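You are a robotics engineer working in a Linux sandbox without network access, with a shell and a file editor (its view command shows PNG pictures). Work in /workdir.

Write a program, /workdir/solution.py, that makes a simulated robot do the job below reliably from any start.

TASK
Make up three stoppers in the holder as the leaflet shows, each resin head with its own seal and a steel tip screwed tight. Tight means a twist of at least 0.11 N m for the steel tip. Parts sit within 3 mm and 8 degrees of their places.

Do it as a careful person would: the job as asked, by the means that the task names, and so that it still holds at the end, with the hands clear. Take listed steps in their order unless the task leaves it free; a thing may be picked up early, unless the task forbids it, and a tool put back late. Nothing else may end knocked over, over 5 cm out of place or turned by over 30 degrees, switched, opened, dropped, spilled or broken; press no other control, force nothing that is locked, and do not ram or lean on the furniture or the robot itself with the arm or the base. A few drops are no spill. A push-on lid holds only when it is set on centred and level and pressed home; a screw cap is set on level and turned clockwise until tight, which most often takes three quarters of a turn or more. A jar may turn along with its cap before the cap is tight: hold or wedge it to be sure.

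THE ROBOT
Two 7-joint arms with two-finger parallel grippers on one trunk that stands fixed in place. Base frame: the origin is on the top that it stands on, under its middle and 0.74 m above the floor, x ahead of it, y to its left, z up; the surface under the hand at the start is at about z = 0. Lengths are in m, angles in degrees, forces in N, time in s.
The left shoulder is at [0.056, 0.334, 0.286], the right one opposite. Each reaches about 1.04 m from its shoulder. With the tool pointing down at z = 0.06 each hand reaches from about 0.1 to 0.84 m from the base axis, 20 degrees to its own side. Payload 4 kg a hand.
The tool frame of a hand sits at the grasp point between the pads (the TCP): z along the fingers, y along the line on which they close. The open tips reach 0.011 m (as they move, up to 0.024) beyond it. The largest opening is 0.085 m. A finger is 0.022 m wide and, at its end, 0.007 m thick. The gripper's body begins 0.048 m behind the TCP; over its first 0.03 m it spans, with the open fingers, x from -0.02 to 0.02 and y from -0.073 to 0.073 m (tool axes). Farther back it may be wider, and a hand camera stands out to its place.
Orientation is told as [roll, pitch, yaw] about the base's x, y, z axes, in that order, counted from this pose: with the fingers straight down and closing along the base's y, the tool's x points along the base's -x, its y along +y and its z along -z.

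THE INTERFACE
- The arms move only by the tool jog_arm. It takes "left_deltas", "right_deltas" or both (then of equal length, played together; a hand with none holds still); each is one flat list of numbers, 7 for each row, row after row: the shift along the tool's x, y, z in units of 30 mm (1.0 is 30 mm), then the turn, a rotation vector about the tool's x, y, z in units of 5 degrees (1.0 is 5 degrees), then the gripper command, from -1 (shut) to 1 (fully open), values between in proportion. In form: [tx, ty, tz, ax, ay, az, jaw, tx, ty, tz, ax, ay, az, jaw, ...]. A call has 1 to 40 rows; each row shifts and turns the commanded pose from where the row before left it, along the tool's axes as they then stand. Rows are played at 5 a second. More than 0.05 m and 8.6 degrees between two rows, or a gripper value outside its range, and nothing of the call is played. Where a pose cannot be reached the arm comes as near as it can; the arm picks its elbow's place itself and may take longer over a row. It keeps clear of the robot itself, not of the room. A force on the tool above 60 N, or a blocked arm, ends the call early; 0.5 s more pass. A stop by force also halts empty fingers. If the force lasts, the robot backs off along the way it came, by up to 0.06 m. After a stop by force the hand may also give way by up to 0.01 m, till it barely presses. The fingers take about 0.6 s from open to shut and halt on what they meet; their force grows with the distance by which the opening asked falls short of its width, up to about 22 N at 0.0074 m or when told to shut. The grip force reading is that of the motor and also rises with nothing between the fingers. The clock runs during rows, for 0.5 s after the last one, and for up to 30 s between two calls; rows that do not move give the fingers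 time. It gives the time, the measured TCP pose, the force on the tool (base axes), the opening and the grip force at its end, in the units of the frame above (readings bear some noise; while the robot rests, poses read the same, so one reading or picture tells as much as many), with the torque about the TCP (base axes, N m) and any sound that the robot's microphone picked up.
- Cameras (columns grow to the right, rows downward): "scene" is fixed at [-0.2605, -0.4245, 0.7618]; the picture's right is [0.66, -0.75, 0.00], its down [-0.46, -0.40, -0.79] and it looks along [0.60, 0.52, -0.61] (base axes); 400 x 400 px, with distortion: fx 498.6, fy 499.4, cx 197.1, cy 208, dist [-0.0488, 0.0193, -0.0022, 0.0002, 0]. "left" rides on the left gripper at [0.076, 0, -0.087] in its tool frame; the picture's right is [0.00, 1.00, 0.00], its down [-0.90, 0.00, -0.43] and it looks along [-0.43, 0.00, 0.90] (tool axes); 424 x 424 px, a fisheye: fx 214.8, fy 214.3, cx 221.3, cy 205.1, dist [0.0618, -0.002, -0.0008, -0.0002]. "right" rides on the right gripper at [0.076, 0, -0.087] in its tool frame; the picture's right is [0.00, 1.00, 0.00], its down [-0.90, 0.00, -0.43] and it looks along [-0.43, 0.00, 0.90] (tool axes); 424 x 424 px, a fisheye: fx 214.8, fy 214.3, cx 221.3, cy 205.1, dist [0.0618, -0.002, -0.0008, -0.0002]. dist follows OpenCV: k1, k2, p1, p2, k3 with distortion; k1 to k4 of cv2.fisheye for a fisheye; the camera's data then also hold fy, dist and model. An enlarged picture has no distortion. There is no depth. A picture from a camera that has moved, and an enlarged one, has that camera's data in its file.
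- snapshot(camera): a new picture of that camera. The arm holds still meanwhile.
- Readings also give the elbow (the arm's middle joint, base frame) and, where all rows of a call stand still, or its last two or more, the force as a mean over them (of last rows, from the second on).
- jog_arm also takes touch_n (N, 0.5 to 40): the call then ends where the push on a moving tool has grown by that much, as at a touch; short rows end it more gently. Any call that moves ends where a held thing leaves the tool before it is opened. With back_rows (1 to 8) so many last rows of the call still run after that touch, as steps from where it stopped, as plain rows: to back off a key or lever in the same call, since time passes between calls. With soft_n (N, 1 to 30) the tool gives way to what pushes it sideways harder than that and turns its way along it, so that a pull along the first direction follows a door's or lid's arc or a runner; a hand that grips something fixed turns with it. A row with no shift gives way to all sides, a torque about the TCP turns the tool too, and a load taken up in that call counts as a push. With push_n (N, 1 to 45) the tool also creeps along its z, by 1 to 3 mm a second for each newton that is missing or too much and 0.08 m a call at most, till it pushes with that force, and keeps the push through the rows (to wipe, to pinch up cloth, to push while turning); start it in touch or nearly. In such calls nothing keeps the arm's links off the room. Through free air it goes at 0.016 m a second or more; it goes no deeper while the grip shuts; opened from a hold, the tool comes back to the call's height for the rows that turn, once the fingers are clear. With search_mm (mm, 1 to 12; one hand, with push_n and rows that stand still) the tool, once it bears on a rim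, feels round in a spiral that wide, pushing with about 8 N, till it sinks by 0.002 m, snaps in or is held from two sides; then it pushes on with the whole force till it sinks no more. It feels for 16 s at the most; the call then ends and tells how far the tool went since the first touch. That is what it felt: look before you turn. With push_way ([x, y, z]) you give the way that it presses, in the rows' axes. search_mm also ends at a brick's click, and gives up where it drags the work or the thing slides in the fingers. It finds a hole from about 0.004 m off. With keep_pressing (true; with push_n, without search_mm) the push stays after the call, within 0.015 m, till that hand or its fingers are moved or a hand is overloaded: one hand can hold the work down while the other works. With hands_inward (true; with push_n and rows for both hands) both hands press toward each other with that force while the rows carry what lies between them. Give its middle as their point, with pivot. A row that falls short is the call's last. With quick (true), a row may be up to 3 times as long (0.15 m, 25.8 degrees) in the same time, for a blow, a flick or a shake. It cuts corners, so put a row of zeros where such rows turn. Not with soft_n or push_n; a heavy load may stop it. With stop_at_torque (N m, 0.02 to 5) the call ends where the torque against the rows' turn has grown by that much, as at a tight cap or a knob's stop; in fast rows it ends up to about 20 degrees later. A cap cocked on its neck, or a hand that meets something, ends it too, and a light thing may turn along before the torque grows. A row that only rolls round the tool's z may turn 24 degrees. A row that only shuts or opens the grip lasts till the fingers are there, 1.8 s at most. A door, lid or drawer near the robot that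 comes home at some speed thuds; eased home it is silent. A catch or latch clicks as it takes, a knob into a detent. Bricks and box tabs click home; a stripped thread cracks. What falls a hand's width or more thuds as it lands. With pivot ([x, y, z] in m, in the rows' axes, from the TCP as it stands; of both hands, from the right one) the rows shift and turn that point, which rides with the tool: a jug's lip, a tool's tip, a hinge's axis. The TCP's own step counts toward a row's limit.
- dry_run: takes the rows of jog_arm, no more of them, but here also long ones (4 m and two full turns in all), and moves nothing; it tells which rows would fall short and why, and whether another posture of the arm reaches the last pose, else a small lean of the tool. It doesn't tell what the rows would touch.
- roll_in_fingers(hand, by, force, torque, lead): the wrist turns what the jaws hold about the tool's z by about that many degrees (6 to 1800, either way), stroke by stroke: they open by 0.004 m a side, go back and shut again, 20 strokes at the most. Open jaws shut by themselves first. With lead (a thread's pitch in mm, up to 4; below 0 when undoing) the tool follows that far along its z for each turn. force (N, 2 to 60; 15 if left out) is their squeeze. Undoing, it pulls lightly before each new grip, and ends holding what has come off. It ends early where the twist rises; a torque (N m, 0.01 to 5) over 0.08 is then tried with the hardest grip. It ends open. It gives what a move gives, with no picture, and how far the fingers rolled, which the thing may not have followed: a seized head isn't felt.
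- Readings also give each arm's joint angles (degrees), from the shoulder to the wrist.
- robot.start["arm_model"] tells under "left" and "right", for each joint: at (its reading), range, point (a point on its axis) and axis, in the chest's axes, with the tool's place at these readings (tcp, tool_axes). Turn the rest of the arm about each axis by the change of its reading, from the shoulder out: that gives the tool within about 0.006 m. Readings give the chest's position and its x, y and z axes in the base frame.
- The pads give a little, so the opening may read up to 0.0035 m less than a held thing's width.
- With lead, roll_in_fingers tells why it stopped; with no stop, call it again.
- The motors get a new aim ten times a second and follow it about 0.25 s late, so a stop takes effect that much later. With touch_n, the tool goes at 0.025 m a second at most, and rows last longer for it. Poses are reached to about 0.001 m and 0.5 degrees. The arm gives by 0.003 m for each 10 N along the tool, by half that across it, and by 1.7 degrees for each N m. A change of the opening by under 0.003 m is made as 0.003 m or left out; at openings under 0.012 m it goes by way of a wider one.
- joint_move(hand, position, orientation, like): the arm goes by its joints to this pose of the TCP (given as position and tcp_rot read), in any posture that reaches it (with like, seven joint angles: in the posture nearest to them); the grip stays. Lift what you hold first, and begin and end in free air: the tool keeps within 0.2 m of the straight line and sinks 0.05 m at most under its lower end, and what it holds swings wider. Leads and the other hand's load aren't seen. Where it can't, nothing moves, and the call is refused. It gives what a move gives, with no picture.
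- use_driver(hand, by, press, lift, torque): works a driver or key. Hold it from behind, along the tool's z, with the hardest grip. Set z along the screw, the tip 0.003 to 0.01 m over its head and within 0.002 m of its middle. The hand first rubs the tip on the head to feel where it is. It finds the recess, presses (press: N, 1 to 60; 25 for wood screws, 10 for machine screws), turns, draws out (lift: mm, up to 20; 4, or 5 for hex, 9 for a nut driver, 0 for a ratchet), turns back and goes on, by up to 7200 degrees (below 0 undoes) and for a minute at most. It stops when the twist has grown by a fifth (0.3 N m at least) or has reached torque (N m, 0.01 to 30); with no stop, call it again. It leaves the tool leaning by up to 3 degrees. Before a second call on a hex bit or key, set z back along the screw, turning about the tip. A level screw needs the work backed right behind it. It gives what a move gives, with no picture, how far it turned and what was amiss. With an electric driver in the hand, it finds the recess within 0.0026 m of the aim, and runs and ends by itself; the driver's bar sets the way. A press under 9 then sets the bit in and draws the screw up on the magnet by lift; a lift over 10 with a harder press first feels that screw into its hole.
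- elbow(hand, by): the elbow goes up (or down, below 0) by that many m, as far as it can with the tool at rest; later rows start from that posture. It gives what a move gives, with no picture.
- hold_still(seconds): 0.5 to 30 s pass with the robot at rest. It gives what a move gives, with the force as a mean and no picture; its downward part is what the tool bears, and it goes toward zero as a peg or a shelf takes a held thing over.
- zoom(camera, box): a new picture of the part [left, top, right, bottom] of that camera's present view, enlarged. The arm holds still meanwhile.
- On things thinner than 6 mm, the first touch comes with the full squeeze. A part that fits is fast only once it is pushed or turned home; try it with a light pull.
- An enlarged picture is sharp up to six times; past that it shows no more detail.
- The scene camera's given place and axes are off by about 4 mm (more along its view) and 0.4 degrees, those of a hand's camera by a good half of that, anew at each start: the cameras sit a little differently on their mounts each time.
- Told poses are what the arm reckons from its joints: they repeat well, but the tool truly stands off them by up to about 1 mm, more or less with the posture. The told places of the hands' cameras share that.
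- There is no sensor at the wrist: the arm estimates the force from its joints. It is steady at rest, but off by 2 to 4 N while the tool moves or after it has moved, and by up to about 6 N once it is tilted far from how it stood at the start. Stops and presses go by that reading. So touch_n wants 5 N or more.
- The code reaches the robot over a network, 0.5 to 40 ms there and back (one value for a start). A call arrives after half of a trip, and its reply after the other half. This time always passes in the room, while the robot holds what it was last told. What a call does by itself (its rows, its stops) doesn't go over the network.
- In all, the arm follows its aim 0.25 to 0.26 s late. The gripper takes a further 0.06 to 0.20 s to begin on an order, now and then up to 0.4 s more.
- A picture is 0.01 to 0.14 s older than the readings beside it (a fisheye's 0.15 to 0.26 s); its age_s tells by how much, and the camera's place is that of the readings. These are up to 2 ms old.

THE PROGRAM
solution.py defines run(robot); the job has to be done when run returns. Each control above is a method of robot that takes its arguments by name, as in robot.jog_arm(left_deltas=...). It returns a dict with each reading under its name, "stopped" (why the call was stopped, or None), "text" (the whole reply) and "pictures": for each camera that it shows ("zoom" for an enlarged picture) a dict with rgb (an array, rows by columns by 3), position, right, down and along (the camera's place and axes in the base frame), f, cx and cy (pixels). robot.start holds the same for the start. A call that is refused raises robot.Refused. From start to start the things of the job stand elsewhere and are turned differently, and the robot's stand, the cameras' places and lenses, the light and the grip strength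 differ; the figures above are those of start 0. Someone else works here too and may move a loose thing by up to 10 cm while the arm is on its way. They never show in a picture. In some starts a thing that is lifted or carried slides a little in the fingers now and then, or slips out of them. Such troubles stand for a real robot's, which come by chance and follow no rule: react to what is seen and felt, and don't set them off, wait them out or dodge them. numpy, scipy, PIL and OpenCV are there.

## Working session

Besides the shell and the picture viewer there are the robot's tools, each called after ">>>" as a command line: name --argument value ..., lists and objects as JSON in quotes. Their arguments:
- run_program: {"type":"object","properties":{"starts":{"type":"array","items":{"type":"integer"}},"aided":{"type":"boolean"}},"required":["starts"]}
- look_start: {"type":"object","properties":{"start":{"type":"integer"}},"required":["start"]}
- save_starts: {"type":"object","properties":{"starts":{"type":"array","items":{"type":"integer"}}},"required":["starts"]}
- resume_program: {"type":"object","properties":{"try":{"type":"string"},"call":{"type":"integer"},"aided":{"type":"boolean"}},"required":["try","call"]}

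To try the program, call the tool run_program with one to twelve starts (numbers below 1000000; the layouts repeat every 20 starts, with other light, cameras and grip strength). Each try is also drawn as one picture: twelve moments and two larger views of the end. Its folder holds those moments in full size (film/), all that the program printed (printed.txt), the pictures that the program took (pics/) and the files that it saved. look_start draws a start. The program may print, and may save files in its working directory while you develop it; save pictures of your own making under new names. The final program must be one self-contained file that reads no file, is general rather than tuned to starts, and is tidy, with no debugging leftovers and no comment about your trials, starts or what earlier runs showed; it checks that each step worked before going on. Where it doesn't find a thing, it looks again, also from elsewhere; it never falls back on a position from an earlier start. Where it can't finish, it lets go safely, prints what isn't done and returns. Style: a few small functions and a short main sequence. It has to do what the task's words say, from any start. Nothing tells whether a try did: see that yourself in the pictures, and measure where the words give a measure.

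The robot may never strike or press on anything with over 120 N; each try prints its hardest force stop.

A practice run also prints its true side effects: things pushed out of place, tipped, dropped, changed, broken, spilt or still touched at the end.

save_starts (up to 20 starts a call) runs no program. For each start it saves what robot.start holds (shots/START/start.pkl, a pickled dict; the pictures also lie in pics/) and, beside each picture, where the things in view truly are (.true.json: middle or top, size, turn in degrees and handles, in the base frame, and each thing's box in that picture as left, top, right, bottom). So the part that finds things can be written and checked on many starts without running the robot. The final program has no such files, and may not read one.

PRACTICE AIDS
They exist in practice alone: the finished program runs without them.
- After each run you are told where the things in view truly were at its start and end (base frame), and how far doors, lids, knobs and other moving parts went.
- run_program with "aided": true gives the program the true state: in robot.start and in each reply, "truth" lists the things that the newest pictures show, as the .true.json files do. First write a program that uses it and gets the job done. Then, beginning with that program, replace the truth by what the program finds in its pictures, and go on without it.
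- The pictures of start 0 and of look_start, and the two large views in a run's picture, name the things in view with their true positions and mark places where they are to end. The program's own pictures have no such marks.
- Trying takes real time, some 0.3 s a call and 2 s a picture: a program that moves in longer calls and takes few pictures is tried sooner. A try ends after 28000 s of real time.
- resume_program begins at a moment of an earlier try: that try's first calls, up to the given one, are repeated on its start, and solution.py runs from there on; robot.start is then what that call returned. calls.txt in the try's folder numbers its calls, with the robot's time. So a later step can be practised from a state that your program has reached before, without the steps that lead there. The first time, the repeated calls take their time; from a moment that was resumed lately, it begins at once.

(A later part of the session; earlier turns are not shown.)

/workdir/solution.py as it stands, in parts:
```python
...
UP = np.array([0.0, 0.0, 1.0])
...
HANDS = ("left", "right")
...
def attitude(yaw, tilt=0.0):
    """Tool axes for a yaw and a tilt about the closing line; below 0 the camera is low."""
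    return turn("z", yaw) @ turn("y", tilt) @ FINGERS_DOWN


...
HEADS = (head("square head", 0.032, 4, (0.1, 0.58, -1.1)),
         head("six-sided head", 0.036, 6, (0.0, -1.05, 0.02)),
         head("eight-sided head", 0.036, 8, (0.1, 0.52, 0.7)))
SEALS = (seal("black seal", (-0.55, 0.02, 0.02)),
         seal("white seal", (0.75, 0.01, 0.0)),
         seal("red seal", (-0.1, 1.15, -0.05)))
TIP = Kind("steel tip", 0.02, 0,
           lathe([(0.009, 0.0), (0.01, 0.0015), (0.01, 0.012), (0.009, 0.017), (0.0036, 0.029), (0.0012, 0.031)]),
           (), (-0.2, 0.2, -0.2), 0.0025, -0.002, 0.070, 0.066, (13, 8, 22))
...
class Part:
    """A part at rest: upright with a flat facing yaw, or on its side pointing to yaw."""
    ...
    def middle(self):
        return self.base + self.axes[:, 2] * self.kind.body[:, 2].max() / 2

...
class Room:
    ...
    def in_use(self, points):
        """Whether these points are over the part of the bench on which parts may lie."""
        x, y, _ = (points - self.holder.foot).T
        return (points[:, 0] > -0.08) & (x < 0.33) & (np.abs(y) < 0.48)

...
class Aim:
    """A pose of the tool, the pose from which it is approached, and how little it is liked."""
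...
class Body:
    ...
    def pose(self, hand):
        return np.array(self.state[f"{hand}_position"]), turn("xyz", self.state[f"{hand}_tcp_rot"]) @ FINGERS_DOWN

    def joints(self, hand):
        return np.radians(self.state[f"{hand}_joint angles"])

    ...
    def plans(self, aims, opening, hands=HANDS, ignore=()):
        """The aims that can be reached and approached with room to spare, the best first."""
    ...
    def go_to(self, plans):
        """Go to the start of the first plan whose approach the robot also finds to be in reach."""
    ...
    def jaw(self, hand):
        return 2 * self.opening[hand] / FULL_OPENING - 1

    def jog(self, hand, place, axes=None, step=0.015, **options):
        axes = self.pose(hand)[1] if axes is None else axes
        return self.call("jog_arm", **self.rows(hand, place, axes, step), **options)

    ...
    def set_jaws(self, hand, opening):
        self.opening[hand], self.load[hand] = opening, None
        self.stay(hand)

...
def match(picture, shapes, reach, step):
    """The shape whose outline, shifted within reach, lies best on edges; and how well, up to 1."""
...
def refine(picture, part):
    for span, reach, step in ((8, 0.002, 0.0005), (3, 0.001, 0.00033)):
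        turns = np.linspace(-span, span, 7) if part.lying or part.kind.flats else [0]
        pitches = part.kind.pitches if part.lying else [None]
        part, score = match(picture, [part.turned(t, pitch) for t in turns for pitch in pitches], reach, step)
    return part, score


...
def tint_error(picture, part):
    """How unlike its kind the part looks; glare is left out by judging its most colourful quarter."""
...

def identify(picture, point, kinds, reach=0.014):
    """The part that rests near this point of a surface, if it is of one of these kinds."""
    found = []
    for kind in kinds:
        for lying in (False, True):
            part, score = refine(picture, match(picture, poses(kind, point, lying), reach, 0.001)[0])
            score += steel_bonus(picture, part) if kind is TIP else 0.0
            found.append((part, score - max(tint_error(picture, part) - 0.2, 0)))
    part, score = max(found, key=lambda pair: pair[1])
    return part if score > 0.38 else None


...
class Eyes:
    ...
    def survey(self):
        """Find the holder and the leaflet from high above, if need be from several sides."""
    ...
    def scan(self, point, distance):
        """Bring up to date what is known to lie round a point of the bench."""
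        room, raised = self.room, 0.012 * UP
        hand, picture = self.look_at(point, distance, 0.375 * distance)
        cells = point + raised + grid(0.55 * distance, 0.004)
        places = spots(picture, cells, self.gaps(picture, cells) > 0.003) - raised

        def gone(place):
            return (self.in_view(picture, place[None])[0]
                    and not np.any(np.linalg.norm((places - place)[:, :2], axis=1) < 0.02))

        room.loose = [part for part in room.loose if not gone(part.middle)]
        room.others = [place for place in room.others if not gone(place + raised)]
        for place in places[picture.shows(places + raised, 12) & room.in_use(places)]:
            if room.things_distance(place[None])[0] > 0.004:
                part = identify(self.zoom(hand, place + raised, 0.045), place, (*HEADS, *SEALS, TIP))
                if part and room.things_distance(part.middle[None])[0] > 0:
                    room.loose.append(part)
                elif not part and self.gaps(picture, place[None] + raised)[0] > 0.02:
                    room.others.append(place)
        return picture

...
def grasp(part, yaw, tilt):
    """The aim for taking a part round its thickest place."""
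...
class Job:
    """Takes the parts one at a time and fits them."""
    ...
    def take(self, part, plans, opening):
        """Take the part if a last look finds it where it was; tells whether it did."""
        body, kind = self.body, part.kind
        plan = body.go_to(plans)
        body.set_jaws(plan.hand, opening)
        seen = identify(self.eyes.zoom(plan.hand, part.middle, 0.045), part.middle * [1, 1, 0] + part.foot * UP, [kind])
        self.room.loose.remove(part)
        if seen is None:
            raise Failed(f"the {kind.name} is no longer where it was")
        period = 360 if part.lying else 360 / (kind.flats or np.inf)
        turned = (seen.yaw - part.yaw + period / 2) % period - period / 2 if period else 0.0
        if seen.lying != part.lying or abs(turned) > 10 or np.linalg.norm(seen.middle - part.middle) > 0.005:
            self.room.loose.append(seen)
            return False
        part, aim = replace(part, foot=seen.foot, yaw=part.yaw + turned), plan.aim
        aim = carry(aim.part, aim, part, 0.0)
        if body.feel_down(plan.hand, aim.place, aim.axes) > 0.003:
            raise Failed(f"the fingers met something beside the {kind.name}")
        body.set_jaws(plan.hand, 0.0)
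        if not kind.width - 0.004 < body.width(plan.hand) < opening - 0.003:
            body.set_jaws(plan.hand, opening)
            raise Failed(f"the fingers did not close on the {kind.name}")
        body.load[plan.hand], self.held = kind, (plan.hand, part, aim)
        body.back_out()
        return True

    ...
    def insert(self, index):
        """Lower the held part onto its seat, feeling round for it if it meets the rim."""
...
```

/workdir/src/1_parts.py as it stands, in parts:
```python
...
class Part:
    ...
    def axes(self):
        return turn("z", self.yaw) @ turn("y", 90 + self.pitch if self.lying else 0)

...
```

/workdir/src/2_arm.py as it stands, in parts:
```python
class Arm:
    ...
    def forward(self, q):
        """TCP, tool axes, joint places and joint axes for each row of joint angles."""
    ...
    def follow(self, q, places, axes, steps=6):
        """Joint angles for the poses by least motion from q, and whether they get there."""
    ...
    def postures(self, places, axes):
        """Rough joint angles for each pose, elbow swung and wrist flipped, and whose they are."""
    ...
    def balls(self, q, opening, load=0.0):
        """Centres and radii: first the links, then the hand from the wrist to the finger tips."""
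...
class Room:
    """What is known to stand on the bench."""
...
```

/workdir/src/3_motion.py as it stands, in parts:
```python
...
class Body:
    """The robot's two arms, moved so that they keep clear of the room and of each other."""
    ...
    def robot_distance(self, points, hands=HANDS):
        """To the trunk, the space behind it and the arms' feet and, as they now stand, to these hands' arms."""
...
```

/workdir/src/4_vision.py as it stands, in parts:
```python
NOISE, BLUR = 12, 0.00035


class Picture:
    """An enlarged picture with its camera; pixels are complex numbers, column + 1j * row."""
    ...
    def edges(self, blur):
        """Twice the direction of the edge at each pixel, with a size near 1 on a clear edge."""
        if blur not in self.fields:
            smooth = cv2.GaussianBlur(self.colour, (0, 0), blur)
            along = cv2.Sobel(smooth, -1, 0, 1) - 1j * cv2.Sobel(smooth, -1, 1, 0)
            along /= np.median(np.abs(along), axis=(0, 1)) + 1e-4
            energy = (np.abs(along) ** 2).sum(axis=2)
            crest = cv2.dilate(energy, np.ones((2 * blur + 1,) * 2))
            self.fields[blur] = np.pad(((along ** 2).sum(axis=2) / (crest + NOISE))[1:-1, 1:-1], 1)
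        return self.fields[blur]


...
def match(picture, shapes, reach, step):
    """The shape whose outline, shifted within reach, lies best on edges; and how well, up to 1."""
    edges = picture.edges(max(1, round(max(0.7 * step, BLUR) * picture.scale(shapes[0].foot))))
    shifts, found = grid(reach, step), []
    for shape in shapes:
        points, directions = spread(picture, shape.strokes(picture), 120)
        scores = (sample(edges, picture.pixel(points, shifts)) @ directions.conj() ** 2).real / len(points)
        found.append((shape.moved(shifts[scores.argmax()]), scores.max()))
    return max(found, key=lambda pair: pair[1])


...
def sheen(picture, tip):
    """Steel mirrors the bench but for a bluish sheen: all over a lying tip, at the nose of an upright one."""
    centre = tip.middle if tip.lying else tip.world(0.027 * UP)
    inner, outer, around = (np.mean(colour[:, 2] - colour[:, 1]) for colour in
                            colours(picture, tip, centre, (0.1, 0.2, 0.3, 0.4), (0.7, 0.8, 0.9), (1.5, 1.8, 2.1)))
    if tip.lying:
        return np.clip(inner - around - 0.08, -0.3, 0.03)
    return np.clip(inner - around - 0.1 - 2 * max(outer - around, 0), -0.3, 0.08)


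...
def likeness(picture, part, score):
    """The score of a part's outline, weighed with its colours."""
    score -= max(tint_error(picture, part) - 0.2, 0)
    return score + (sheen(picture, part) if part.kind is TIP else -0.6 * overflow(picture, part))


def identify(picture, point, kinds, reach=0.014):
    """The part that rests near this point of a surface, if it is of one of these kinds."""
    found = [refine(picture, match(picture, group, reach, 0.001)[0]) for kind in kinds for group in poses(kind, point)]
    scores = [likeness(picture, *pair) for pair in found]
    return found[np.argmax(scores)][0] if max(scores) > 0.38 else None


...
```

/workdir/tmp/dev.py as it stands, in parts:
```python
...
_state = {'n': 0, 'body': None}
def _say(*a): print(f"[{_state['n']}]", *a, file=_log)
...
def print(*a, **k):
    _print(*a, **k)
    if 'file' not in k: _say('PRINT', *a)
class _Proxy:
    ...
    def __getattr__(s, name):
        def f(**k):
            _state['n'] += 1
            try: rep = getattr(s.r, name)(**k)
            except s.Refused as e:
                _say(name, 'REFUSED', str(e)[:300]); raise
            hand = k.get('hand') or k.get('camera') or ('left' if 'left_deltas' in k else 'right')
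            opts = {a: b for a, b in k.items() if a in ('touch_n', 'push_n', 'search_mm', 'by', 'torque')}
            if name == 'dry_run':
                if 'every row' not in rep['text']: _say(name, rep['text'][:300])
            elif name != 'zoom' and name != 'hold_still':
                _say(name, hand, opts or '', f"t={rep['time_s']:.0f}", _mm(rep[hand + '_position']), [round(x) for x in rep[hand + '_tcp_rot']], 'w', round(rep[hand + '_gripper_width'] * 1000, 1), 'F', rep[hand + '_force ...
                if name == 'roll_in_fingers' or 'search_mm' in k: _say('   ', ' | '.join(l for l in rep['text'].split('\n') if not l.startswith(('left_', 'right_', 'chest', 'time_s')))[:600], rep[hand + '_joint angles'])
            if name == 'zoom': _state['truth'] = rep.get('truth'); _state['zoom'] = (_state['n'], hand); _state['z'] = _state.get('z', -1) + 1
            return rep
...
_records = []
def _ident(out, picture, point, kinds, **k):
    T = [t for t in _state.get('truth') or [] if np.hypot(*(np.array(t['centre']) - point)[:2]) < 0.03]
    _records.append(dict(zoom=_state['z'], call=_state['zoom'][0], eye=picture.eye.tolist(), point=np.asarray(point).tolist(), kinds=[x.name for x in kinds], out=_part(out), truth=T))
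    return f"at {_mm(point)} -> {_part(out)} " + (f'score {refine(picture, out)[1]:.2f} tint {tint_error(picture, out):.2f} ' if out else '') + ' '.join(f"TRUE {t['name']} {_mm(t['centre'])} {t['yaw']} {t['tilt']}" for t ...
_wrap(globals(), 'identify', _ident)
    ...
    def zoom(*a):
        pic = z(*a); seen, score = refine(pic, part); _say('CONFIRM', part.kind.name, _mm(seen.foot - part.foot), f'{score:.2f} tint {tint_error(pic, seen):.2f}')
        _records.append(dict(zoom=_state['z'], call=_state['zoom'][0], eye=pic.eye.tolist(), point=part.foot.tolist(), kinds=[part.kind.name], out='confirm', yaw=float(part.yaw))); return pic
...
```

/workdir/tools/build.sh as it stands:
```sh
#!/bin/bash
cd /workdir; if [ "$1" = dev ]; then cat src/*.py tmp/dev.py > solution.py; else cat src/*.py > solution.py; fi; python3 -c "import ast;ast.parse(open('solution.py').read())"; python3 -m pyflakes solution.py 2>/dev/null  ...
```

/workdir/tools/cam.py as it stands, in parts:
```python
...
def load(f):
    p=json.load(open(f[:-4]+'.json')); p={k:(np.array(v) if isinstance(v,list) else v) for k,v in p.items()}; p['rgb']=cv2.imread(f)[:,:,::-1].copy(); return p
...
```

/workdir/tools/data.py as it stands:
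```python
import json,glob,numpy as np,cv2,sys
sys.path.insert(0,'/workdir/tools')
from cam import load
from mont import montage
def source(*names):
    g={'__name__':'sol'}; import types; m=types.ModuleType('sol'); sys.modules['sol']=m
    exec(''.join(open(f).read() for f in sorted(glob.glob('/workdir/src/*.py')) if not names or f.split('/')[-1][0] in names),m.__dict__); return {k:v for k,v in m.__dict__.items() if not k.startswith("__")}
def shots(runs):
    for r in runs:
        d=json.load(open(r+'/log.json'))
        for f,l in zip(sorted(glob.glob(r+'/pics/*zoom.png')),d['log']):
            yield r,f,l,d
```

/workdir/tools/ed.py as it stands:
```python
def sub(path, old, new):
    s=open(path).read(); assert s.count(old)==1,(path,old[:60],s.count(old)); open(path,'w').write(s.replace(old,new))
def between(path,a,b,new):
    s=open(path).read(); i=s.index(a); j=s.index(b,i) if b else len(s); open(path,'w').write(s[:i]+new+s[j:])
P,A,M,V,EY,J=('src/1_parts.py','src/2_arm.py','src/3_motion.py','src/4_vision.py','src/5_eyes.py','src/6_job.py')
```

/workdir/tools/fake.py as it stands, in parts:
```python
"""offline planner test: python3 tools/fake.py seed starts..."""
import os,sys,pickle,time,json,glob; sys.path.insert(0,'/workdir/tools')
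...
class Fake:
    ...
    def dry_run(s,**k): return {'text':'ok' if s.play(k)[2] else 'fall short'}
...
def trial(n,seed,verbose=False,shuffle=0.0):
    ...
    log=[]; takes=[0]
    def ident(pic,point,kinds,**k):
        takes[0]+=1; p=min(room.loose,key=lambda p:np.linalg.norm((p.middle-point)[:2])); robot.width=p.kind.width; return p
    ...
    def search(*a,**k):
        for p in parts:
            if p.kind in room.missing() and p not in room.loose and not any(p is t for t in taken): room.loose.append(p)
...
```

```bash
cd /workdir && python3 - <<'E'
import sys; sys.path.insert(0,'tools')
from ed import *
sub(V,"NOISE, BLUR = 12, 0.00035\n\n\n","")
sub(V,"(crest + NOISE)","(crest + 12)")
sub(V,"max(0.7 * step, BLUR)","max(0.7 * step, 0.00035)")
sub(V,"-0.3, 0.08)","-0.3, 0.1)")
sub(V,"def identify(picture, point, kinds, reach=0.014):","def identify(picture, point, kinds, least):")
sub(V,"match(picture, group, reach, 0.001)","match(picture, group, 0.014, 0.001)")
sub(V,"max(scores) > 0.38","max(scores) > least")
sub(EY,"(*HEADS, *SEALS, TIP))","(*HEADS, *SEALS, TIP), 0.4)")
sub(J,'''        seen = identify(self.eyes.zoom(plan.hand, part.middle, 0.045), part.middle * [1, 1, 0] + part.foot * UP, [kind])
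''','''        picture = self.eyes.zoom(plan.hand, part.middle, 0.045)
        seen = identify(picture, np.r_[part.middle[:2], part.foot[2]], [kind], 0.3)
''')
sub(A,"(np.abs(y) < 0.48)","(-0.5 < y) & (y < 0.44)")
sub('tmp/dev.py',"def _ident(out, picture, point, kinds, **k):","def _ident(out, picture, point, kinds, least):")
sub('tmp/dev.py',"f'score {refine(picture, out)[1]:.2f} tint {tint_error(picture, out):.2f} '","f'score {likeness(picture, *refine(picture, out)):.2f} '")
sub('tmp/dev.py',"_say(name, 'REFUSED', str(e)[:300]); raise","_say(name, 'REFUSED', str(e)[:300], k.get('hand'), np.round(k.get('like', 0)).tolist(), 'from', _state['last'].get(f\"{k.get('hand')}_joint angles\")); raise\n            if 'time_s' in rep: _state['last'] = rep")
sub('tools/fake.py',"def ident(pic,point,kinds,**k):","def ident(pic,point,kinds,*a):")
E
cat src/*.py > solution.py; cat >> solution.py <<'E'

import json,re
def run(robot):
    job=Job(robot); b=job.body; out=[]
    for hand in HANDS:
        x, y, z = b.pose(hand)[0]
        for place in ((x - 0.03, y, max(z, 0.33)), (0.32, y, 0.35)): b.jog(hand, np.array(place), step=0.03)
    job.eyes.survey(); job.room.others=[np.array([x,y,0]) for x in np.arange(0,0.5,0.05) for y in np.arange(-0.5,0.3,0.05)]
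    for hand,opening,start,goals in (('left',0.034,(0.27,-0.3,0.13),[(0.056,-0.334,0.03),(0.056,-0.334,0.13)]),('right',0.034,(0.22,-0.03,0.13),[(0,0,0.03),(0,-0.04,0.03),(0,0,0.13)])):
        b.set_jaws(hand,opening)
        for yaw,tilt in ((0,0),(90,0),(180,0),(270,0),(0,-15),(0,-30),(180,30),(180,60),(60,-22),(120,22)):
            try: pl=b.go_to(b.plans([Aim(np.array(start),attitude(yaw,tilt),np.zeros(3))],opening,(hand,)))
            except Failed as e: print(hand,yaw,tilt,e); continue
            for g in goals:
                tcp,tool=b.pose(hand); mid=np.r_[tcp[:2],g[2]]; n=39
                rows=[*(mid-tcp)@tool/0.03,0,0,0,b.jaw(hand)]+[*(np.array(g)-mid)@tool/0.03/n,0,0,0,b.jaw(hand)]*n
                t=robot.dry_run(**{hand+'_deltas':[float(x) for x in rows]})['text']
                out.append(dict(hand=hand,yaw=yaw,tilt=tilt,goal=g,q={h:b.joints(h).tolist() for h in HANDS},text=t,opening=opening))
    json.dump(out,open('probe.json','w'))
E
```

```text
(no output)
```

>>> run_program --starts '[9]' --aided true

```text
start 9: the program ran to its end; ended at 176 s after 109 calls; force stops 0; side effects: none; picture: runs/016_start9/film.png
truly, at the start (base frame, m): square resin head middle [0.29, 0.176, 0.028], turned 62.0 degrees; ribbed seal middle [0.351, -0.159, 0.011], turned 70.0 degrees; six-sided resin head middle [0.401, 0.191, 0.028], turned -178.0 degrees; ribbed seal middle [0.168, 0.091, 0.011], turned 132.0 degrees; eight-sided resin head middle [0.147, -0.126, 0.028], turned -87.0 degrees; ribbed seal middle [0.238, -0.341, 0.011], turned 159.0 degrees; steel tip middle [0.409, -0.002, 0.009], turned -32.0 degrees; steel tip middle [0.379, -0.286, 0.009], turned -18.0 degrees; steel tip middle [0.398, -0.223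, 0.009], turned 175.0 degrees; leaflet middle [0.564, -0.025, 0.133], turned -90.0 degrees; pouring funnel middle [0.39, 0.41, 0.027], turned 90.0 degrees; funnel block middle [0.39, 0.41, 0.01], turned -90.0 degrees; thumb nut middle [0.285, 0.37, 0.008], turned 90.0 degrees; lid middle [0.615, -0.505, 0.173], turned -115.0 degrees; thumb nut middle [0.215, 0.37, 0.008], turned 90.0 degrees; ball stopper pattern middle [0.295, 0.445, 0.022], turned -90.0 degrees
truly, at the end (base frame, m): square resin head middle [0.29, 0.176, 0.028], turned 62.0 degrees; ribbed seal middle [0.351, -0.159, 0.011], turned 70.0 degrees; six-sided resin head middle [0.401, 0.191, 0.028], turned -178.0 degrees; ribbed seal middle [0.168, 0.091, 0.011], turned 132.0 degrees; eight-sided resin head middle [0.147, -0.126, 0.028], turned -87.0 degrees; ribbed seal middle [0.238, -0.341, 0.011], turned 159.0 degrees; steel tip middle [0.409, -0.002, 0.009], turned -32.0 degrees; steel tip middle [0.379, -0.286, 0.009], turned -18.0 degrees; steel tip middle [0.398, -0.223, 0.009], turned 175.0 degrees; leaflet middle [0.564, -0.025, 0.133], turned -90.0 degrees; faceted stopper pattern middle [0.215, 0.525, 0.023], turned -90.0 degrees; pointed stopper pattern middle [0.215, 0.445, 0.025], turned -90.0 degrees; thumb nut middle [0.215, 0.37, 0.008], turned 90.0 degrees; thumb nut middle [0.285, 0.37, 0.008], turned 90.0 degrees; drum stopper pattern middle [0.295, 0.525, 0.02], turned -90.0 degrees
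left 0 -30 no posture reaches the place
left 180 30 no posture reaches the place
left 180 60 no posture reaches the place
left 60 -22 no posture reaches the place
right 180 60 no posture reaches the place
```

```bash
cd /workdir && cat > tmp/p1.py <<'E'
import sys,re; sys.path.insert(0,'tools')
from fake import *
D=json.load(open('runs/016_start9/probe.json')); print(D[0]['text'][:420])
robot=Fake(9); room=Room(); b=Body(robot,room)
for d in D:
    h=d['hand']; arm=b.arms[h]
    for k in HANDS: b.state[k+'_joint angles']=np.degrees(d['q'][k])
    m=re.search(r'row (\d+)',d['text']); 
    if not m: print(h,d['yaw'],d['tilt'],d['text'][:40]); continue
    row=int(m[1]); q=np.array(d['q'][h])[None]; tcp,tool,_,_=arm.forward(q); mid=np.r_[tcp[0,:2],d['goal'][2]]; g=np.array(d['goal'])
    for r in range(row): p=mid+(g-mid)*r/39; q,ok=arm.follow(q,p[None],tool)
    c,rad=arm.balls(q,d['opening']); o=HANDS[h=='left']
    a=b.robot_distance(c[0,3:],())-rad[3:]; w=b.robot_distance(c[0,3:],(o,))-rad[3:]
    why=re.search(r'\(row \d+: ([^;]*)',d['text'])
    print(h[0],d['yaw'],d['tilt'],d['goal'][1:],'at',p[:2].round(3),f'fixed {a.min()*1000:.0f} ball {a.argmin()+3} witharm {w.min()*1000:.0f} ball {w.argmin()+3}',why[1][-18:] if why else '')
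E
python3 tmp/p1.py
```

```text
left hand would fall short: row 12, 13, 14, 15, 16, 17, 18, 19, 20, 21, 22, 23, 24, 25, 26, 27, 28, 29, 30, 31, 32, 33, 34, 35, 36, 37, 38, 39, 40 (row 12: the arm would meet the robot's body; short by 0.006 m and 0.0 degrees; no clear posture reaches the last pose from here)
l 0 0 [-0.334, 0.03] at [ 0.209 -0.309] fixed -2 ball 15 witharm -2 ball 15 t the robot's body
l 0 0 [-0.334, 0.13] at [ 0.209 -0.309] fixed -2 ball 15 witharm -2 ball 15 meet the other arm
l 90 0 [-0.334, 0.03] at [ 0.177 -0.314] fixed 1 ball 23 witharm 1 ball 23 t the robot's body
l 90 0 [-0.334, 0.13] at [ 0.177 -0.314] fixed 1 ball 23 witharm 1 ball 23 t the robot's body
l 180 0 [-0.334, 0.03] at [ 0.166 -0.316] fixed 6 ball 12 witharm -0 ball 10 meet the other arm
l 180 0 [-0.334, 0.13] at [ 0.172 -0.315] fixed 11 ball 12 witharm 5 ball 12 meet the other arm
l 270 0 [-0.334, 0.03] at [ 0.183 -0.314] fixed 6 ball 31 witharm 6 ball 31 t the robot's body
l 270 0 [-0.334, 0.13] at [ 0.177 -0.315] fixed 1 ball 31 witharm 1 ball 31 t the robot's body
l 0 -15 [-0.334, 0.03] at [ 0.242 -0.304] fixed 6 ball 9 witharm -1 ball 9 meet the other arm
l 0 -15 [-0.334, 0.13] at [ 0.231 -0.305] fixed -3 ball 32 witharm -12 ball 9 t the robot's body
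l 120 22 [-0.334, 0.03] at [ 0.189 -0.312] fixed 6 ball 23 witharm 6 ball 23 t the robot's body
l 120 22 [-0.334, 0.13] at [ 0.189 -0.312] fixed 6 ball 23 witharm 6 ball 23 t the robot's body
r 0 0 [0, 0.03] at [ 0.102 -0.013] fixed -12 ball 15 witharm -12 ball 15 t the robot's body
r 0 0 [-0.04, 0.03] at [ 0.068 -0.037] fixed -30 ball 23 witharm -30 ball 23 t the robot's body
r 0 0 [0, 0.13] at [ 0.074 -0.01 ] fixed -15 ball 15 witharm -15 ball 15 t the robot's body
r 90 0 [0, 0.03] at [ 0.09  -0.012] fixed -36 ball 23 witharm -36 ball 23 t the robot's body
r 90 0 [-0.04, 0.03] at [ 0.079 -0.036] fixed -22 ball 14 witharm -22 ball 14 t the robot's body
r 90 0 [0, 0.13] at [ 0.051 -0.007] fixed -13 ball 22 witharm -13 ball 22 t the robot's body
r 180 0 [0, 0.03] at [ 0.062 -0.008] fixed -42 ball 14 witharm -42 ball 14 t the robot's body
r 180 0 [-0.04, 0.03] at [ 0.056 -0.037] fixed -36 ball 31 witharm -36 ball 31 t the robot's body
r 180 0 [0, 0.13] at [ 0.039 -0.005] fixed -2 ball 26 witharm -2 ball 26 t the robot's body
r 270 0 [0, 0.03] at [ 0.09  -0.012] fixed -36 ball 31 witharm -36 ball 31 t the robot's body
r 270 0 [-0.04, 0.03] at [ 0.079 -0.036] fixed -22 ball 14 witharm -22 ball 14 t the robot's body
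r 270 0 [0, 0.13] at [ 0.051 -0.007] fixed -13 ball 30 witharm -13 ball 30 t the robot's body
r 0 -15 [0, 0.03] at [ 0.135 -0.019] fixed -30 ball 15 witharm -30 ball 15 t the robot's body
r 0 -15 [-0.04, 0.03] at [ 0.13  -0.035] fixed -19 ball 15 witharm -19 ball 15 t the robot's body
r 0 -15 [0, 0.13] at [ 0.107 -0.015] fixed -9 ball 15 witharm -9 ball 15 t the robot's body
r 0 -30 [0, 0.03] at [ 0.164 -0.022] fixed -19 ball 15 witharm -19 ball 15 t the robot's body
r 0 -30 [-0.04, 0.03] at [ 0.158 -0.033] fixed -18 ball 15 witharm -18 ball 15 t the robot's body
r 0 -30 [0, 0.13] at [ 0.13  -0.018] fixed -19 ball 9 witharm -19 ball 9 t the robot's body
r 180 30 [0, 0.03] at [ 0.152 -0.021] fixed -22 ball 9 witharm -22 ball 9 t the robot's body
r 180 30 [-0.04, 0.03] at [ 0.147 -0.033] fixed -20 ball 9 witharm -20 ball 9 t the robot's body
r 180 30 [0, 0.13] at [ 0.13  -0.018] fixed -20 ball 9 witharm -20 ball 9 t the robot's body
r 60 -22 [0, 0.03] at [ 0.22 -0.03] fixed 73 ball 23 witharm 73 ball 23 s at the shoulder)
r 60 -22 [-0.04, 0.03] at [ 0.22 -0.03] fixed 73 ball 23 witharm 73 ball 23 s at the shoulder)
r 60 -22 [0, 0.13] at [ 0.068 -0.009] fixed -3 ball 17 witharm -3 ball 17 t the robot's body
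r 120 22 [0, 0.03] at [ 0.102 -0.014] fixed -31 ball 23 witharm -31 ball 23 t the robot's body
r 120 22 [-0.04, 0.03] at [ 0.079 -0.036] fixed -39 ball 14 witharm -39 ball 14 t the robot's body
r 120 22 [0, 0.13] at [ 0.062 -0.008] fixed -7 ball 23 witharm -7 ball 23 t the robot's body
```

```bash
cd /workdir && cat src/*.py > solution.py; cat >> solution.py <<'E'

import json,re
def run(robot):
    job=Job(robot); b=job.body; out=[]
    for hand in HANDS:
        x, y, z = b.pose(hand)[0]
        for place in ((x - 0.03, y, max(z, 0.33)), (0.32, y, 0.35)): b.jog(hand, np.array(place), step=0.03)
    job.eyes.survey(); hand='left'
    b.go_to(b.plans([Aim(np.array([0.27,-0.36,0.15]),attitude(180,-15),np.zeros(3))],0.034,(hand,))); b.set_jaws(hand,0.034)
    for p in ((0.138,-0.362),(0.102,-0.396),(0.163,-0.291)):
      for yaw in range(90,271,20):
        for tilt in (0,-15,-28,-40,15,30,45,60):
            aim=grasp(Part(SEALS[0],np.r_[p,0]),yaw+180*(tilt>0),tilt)
            tcp,tool=b.pose(hand); tw=Rotation.from_matrix(tool.T@aim.axes).as_rotvec(degrees=True)
            rows=[*(aim.place-tcp)@tool/0.03,*tw/5,b.jaw(hand)]
            t=robot.dry_run(**{hand+'_deltas':[float(x) for x in rows]})['text']
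            out.append(dict(p=p,yaw=yaw,tilt=tilt,q={h:b.joints(h).tolist() for h in HANDS},text=t))
    json.dump(out,open('probe.json','w'))
E
```

```text
(no output)
```

>>> run_program --starts '[17]' --aided true

```text
start 17: the program crashed; ended at 23 s after 12 calls; force stops 0; side effects: none; picture: runs/017_start17/film.png
truly, at the start (base frame, m): square resin head middle [0.083, -0.107, 0.028], turned -3.0 degrees; ribbed seal middle [0.393, -0.381, 0.011], turned -2.0 degrees; six-sided resin head middle [0.258, 0.016, 0.028], turned 157.0 degrees; ribbed seal middle [0.138, -0.362, 0.011], turned -25.0 degrees; eight-sided resin head middle [0.361, -0.038, 0.028], turned 26.0 degrees; ribbed seal middle [0.34, -0.285, 0.011], turned 131.0 degrees; steel tip middle [0.343, -0.389, 0.009], turned 98.0 degrees; steel tip middle [0.395, -0.435, 0.009], turned 27.0 degrees; steel tip middle [0.414, -0.281, 0.009], turned 108.0 degrees; lid middle [0.615, -0.755, 0.173], turned -115.0 degrees; spray can middle [0.615, -0.755, 0.089], turned -115.0 degrees; leaflet middle [0.564, -0.275, 0.133], turned -90.0 degrees; pouring funnel middle [0.39, 0.16, 0.027], turned 90.0 degrees; funnel block middle [0.39, 0.16, 0.01], turned -90.0 degrees; gloss paint tin middle [0.585, -0.875, 0.059], turned -80.0 degrees; locating dome middle [0.425, 0.24, 0.009], turned 90.0 degrees
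truly, at the end (base frame, m): square resin head middle [0.083, -0.107, 0.028], turned -3.0 degrees; ribbed seal middle [0.393, -0.381, 0.011], turned -2.0 degrees; six-sided resin head middle [0.258, 0.016, 0.028], turned 157.0 degrees; ribbed seal middle [0.138, -0.362, 0.011], turned -25.0 degrees; eight-sided resin head middle [0.361, -0.038, 0.028], turned 26.0 degrees; ribbed seal middle [0.34, -0.285, 0.011], turned 131.0 degrees; steel tip middle [0.343, -0.389, 0.009], turned 98.0 degrees; steel tip middle [0.395, -0.435, 0.009], turned 27.0 degrees; steel tip middle [0.414, -0.281, 0.009], turned 108.0 degrees
Traceback (most recent call last):
  File "solution.py", line 1203, in run
    b.go_to(b.plans([Aim(np.array([0.27,-0.36,0.15]),attitude(180,-15),np.zeros(3))],0.034,(hand,))); b.set_jaws(hand,0.034)
    ~~~~~~~^^^^^^^^^^^^^^^^^^^^^^^^^^^^^^^^^^^^^^^^^^^^^^^^^^^^^^^^^^^^^^^^^^^^^^^^^^^^^^^^^^^^^^^^^
  File "solution.py", line 516, in go_to
    raise OutOfReach("no posture reaches the place")
<run_path>.OutOfReach: no posture reaches the place
```

```bash
cd /workdir && cat > tmp/p2.py <<'E'
import sys,re; sys.path.insert(0,'tools')
from fake import *
D=json.load(open('runs/017_start17/probe.json'))
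for t in list({re.sub(r'-?\d+\.?\d*','#',d['text']) for d in D})[:7]: print(t[27:260])
robot=Fake(17); room=Room(); b=Body(robot,room); arm=b.arms['left']; line=''
for d in D:
    for k in HANDS: b.state[k+'_joint angles']=np.degrees(d['q'][k])
    aim=grasp(Part(SEALS[0],np.r_[d['p'],0]),d['yaw']+180*(d['tilt']>0),d['tilt'])
    q,w=arm.postures(aim.place[None],aim.axes[None]); g='  .'
    if len(q):
        q,ok=arm.follow(q,aim.place[None],aim.axes[None]); q=q[ok]
        if len(q): c,rad=arm.balls(q,0.034); g=f"{(b.robot_distance(c[:,3:],('right',))-rad[3:]).min(1).max()*1000:3.0f}"
    t=d['text']; v='+' if 'every row' in t else 'x' if 'no clear' in t else 'o'
    line+=f' {g}{v}'
    if d['tilt']==60: print(d['p'],d['yaw'],line); line=''
E
python3 tmp/p2.py
```

```text
Traceback (most recent call last):
  File "/workdir/tmp/p2.py", line 3, in <module>
    D=json.load(open('runs/017_start17/probe.json'))
                ~~~~^^^^^^^^^^^^^^^^^^^^^^^^^^^^^^^
FileNotFoundError: [Errno 2] No such file or directory: 'runs/017_start17/probe.json'
```

```bash
cd /workdir && sed -i 's/np.array(\[0.27,-0.36,0.15\]),attitude(180,-15)/np.array([0.21,-0.29,0.13]),attitude(180,-5)/' solution.py && sed -i 's/017_start17/018_start17/' tmp/p2.py
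```

```text
(no output)
```

>>> run_program --starts '[17]' --aided true

```text
start 17: the program ran to its end; ended at 43 s after 257 calls; force stops 0; side effects: none; picture: runs/018_start17/film.png
truly, at the start (base frame, m): square resin head middle [0.083, -0.107, 0.028], turned -3.0 degrees; ribbed seal middle [0.393, -0.381, 0.011], turned -2.0 degrees; six-sided resin head middle [0.258, 0.016, 0.028], turned 157.0 degrees; ribbed seal middle [0.138, -0.362, 0.011], turned -25.0 degrees; eight-sided resin head middle [0.361, -0.038, 0.028], turned 26.0 degrees; ribbed seal middle [0.34, -0.285, 0.011], turned 131.0 degrees; steel tip middle [0.343, -0.389, 0.009], turned 98.0 degrees; steel tip middle [0.395, -0.435, 0.009], turned 27.0 degrees; steel tip middle [0.414, -0.281, 0.009], turned 108.0 degrees; lid middle [0.615, -0.755, 0.173], turned -115.0 degrees; spray can middle [0.615, -0.755, 0.089], turned -115.0 degrees; leaflet middle [0.564, -0.275, 0.133], turned -90.0 degrees; pouring funnel middle [0.39, 0.16, 0.027], turned 90.0 degrees; funnel block middle [0.39, 0.16, 0.01], turned -90.0 degrees; gloss paint tin middle [0.585, -0.875, 0.059], turned -80.0 degrees; locating dome middle [0.425, 0.24, 0.009], turned 90.0 degrees
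truly, at the end (base frame, m): square resin head middle [0.083, -0.107, 0.028], turned -3.0 degrees; ribbed seal middle [0.393, -0.381, 0.011], turned -2.0 degrees; six-sided resin head middle [0.258, 0.016, 0.028], turned 157.0 degrees; ribbed seal middle [0.138, -0.362, 0.011], turned -25.0 degrees; eight-sided resin head middle [0.361, -0.038, 0.028], turned 26.0 degrees; ribbed seal middle [0.34, -0.285, 0.011], turned 131.0 degrees; steel tip middle [0.343, -0.389, 0.009], turned 98.0 degrees; steel tip middle [0.395, -0.435, 0.009], turned 27.0 degrees; steel tip middle [0.414, -0.281, 0.009], turned 108.0 degrees; leaflet middle [0.564, -0.275, 0.133], turned -90.0 degrees; thumb nut middle [0.215, 0.12, 0.008], turned 90.0 degrees; thumb nut middle [0.285, 0.12, 0.008], turned 90.0 degrees
```

```bash
cd /workdir && python3 tmp/p2.py
```

```text
 row # (row #: joint # at its end (# is at the shoulder); short by # m and # degrees; no clear posture reaches the last pose from here; it does with the tool turned by [#, #, #] degrees about the base axes)
 row # (row #: the arm would meet the robot's body; short by # m and # degrees; no clear posture reaches the last pose from here; it does with the tool turned by [#, #, #] degrees about the base axes)
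 row # (row #: joint #, # at its end (# is at the shoulder); short by # m and # degrees; no clear posture reaches the last pose from here; it does with the tool turned by [#, #, #] degrees about the base axes)

 row # (row #: the arm would meet the robot's body; short by # m and # degrees; no clear posture reaches the last pose from here)
 row # (row #: the arm would meet the robot's body; short by # m and # degrees; another posture of the arm reaches the last pose)
 row # (row #: joint # at its end (# is at the shoulder); short by # m and # degrees; another posture of the arm reaches the last pose)
[0.138, -0.362] 90  -32x   .x   .x   .x   .x   .x   .x   .x
[0.138, -0.362] 110  -23x   .x   .x   .x   .x   .x   .x   .x
[0.138, -0.362] 130  -23x   .x   .x   .x   .x   .x   .x   .x
[0.138, -0.362] 150  -23x   .x   .x   .x   .x   .x   .x   .x
[0.138, -0.362] 170  -23x  15x   .x   .x -43x   .x   .x   .x
[0.138, -0.362] 190  -23x   7x  10+  12+ -32x  -5x  14+   .+
[0.138, -0.362] 210  -23x  -6x   4+   7+ -26x  -3+   7+  10+
[0.138, -0.362] 230  -31x -20x -10x  -2x -26x  -8x   0x   4+
[0.138, -0.362] 250  -37x -32x -25x -19x -32x -24x -16x  -9x
[0.138, -0.362] 270  -32x -40x -40x -36x -40x -39x -35x -30x
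[0.102, -0.396] 90  -44x   .x   .x   .x   .x   .x   .x   .x
[0.102, -0.396] 110  -44x   .x   .x   .x   .x   .x   .x   .x
[0.102, -0.396] 130  -44x   .x   .x   .x   .x   .x   .x   .x
[0.102, -0.396] 150  -43x   .x   .x   .x   .x   .x   .x   .x
[0.102, -0.396] 170  -43x   .x   .x   .x   .x   .x   .x   .x
[0.102, -0.396] 190  -43x -25x -14x   .x -35x -12x   .x   .x
[0.102, -0.396] 210  -45x -38x -30x -22x -38x -28x -18x -14x
[0.102, -0.396] 230  -43x -48x -43x -40x -48x -43x -38x -31x
[0.102, -0.396] 250  -43x -46x -58x -56x -46x -59x -54x -53x
[0.102, -0.396] 270  -62x -64x -57x -70x -64x -56x -76x -64x
[0.163, -0.291] 90   -2x -10x   .x   .x -10x   .x   .x   .x
[0.163, -0.291] 110   -7x  -6x   .x   .x  -6x   .x   .x   .x
[0.163, -0.291] 130   -4x   5+   .x   .x   4x   .x   .x   .x
[0.163, -0.291] 150    2+  18+   .+   .x   3o   .x   .x   .x
[0.163, -0.291] 170    2+  32+  38+  40+  -2x  25o   .x   .x
[0.163, -0.291] 190    2x  42+  45+  47+ -13x  24+  48+  52+
[0.163, -0.291] 210    2+  45+  47+  50+ -14x  23+  51+  54+
[0.163, -0.291] 230    2+  36+  40+  42+  -6x  24+  43+  47+
[0.163, -0.291] 250    2+  22+  34+  37+   4+  27+  37+  40+
[0.163, -0.291] 270   -2x   9+  18+  27+   3o  20+  29+  34+
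```

```bash
cd /workdir && for s in 2 18; do grep -B7 -A1 'slipped out' runs/014_start$s/log.txt | grep -v '^--' | cut -c1-210; echo; done
```

```text
[225] joint_move right  t=372 [306.4, 113.9, 84.4] [0, 0, -16] w 85.1 F [0.8, -0.5, -1.5]  
[227] jog_arm right  t=373 [306.5, 114.0, 84.7] [0, 0, -16] w 32.4 F [1.2, -0.4, -1.4]  
[228] IDENTIFY at [299.7, 116.2, 0.0] -> steel tip [299.7, 116.3, 9.3] yaw 163 pitch 8 score 0.46 tint 0.08 TRUE steel tip [299.0, 115.0, 9.0] -145.0 103 cpu 0.1
[229] jog_arm right {'touch_n': 7} t=378 [306.6, 114.1, 24.5] [0, 0, -17] w 32.4 F [0.7, 0.3, 0.8]  
[230] jog_arm right  t=378 [306.6, 114.1, 24.5] [0, 0, -17] w 19.1 F [0.7, 0.0, 0.9]  
[231] jog_arm right  t=381 [306.6, 113.5, 85.6] [0, 0, -17] w 19.1 F [1.3, -0.6, -1.1]  
[232] joint_move right  t=382 [286.1, 22.1, 84.4] [0, 0, -35] w 0.0 F [1.2, 0.7, -0.9] stopped (right hand): the held thing left the tool; the commanded pose is now the measured one 
[232] PRINT Trying again: the steel tip slipped out of the fingers.
[233] joint_move right  t=385 [324.7, -26.2, 322.4] [0, 10, -60] w 0.0 F [0.0, -0.1, 0.0]  
[428] joint_move left  t=936 [274.8, -231.2, 147.1] [39, 53, 147] w 19.1 F [-0.9, -1.1, 0.5]  
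[429] joint_move left  t=938 [296.8, -148.3, 95.6] [24, 34, 151] w 19.1 F [0.4, -0.5, 0.5]  
[430] joint_move left  t=940 [304.9, -43.3, 92.9] [13, 20, 168] w 19.1 F [0.2, -1.1, -1.4]  
[431] joint_move left  t=943 [263.6, -31.4, 78.5] [12, -5, -143] w 19.1 F [0.5, 0.7, 0.2]  
[432] joint_move left  t=945 [196.6, -72.8, 106.9] [-15, -20, -91] w 19.1 F [-0.4, -1.0, 0.4]  
[433] joint_move left  t=948 [177.1, -16.9, 98.8] [-64, 23, -30] w 19.1 F [-1.5, 0.5, 2.6]  
[434] joint_move left  t=949 [169.3, -28.0, 99.5] [-61, 28, -25] w 0.0 F [-1.0, 0.3, 2.5] stopped (left hand): the held thing left the tool; the commanded pose is now the measured one 
[434] PRINT Trying again: the steel tip slipped out of the fingers.
[435] joint_move left  t=951 [101.8, -15.1, 178.2] [-64, 8, -67] w 0.0 F [-0.8, 1.1, 0.6]  

[236] joint_move left  t=416 [368.7, -109.1, 84.8] [0, 0, 143] w 33.7 F [-0.2, 1.1, 1.4]  
[238] jog_arm left  t=416 [369.2, -108.6, 84.7] [0, 0, 143] w 33.7 F [-0.4, 0.9, 1.4]  
[239] IDENTIFY at [363.1, -104.3, 0.0] -> steel tip [360.6, -105.2, 9.0] yaw 147 pitch 13 score 0.48 tint 0.13 TRUE steel tip [363.0, -105.0, 9.0] 145.0 98 cpu 0.2
[240] jog_arm left {'touch_n': 7} t=421 [366.1, -109.4, 24.2] [0, 0, 147] w 33.7 F [0.8, 1.5, 0.8]  
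[241] jog_arm left  t=422 [366.0, -109.3, 24.8] [0, 0, 147] w 19.6 F [0.3, 1.9, -0.1]  
[242] jog_arm left  t=424 [369.5, -109.0, 84.5] [0, 0, 147] w 19.6 F [-1.0, 0.6, -0.5]  
[243] joint_move left  t=428 [366.9, -108.1, 84.4] [0, 0, 103] w 0.0 F [-0.3, 1.0, 1.4] stopped (left hand): the held thing left the tool; the commanded pose is now the measured one 
[243] PRINT Trying again: the steel tip slipped out of the fingers.
[244] joint_move left  t=430 [345.0, -13.7, 322.0] [0, 10, 90] w 0.0 F [-0.3, 1.1, -0.8]  
```

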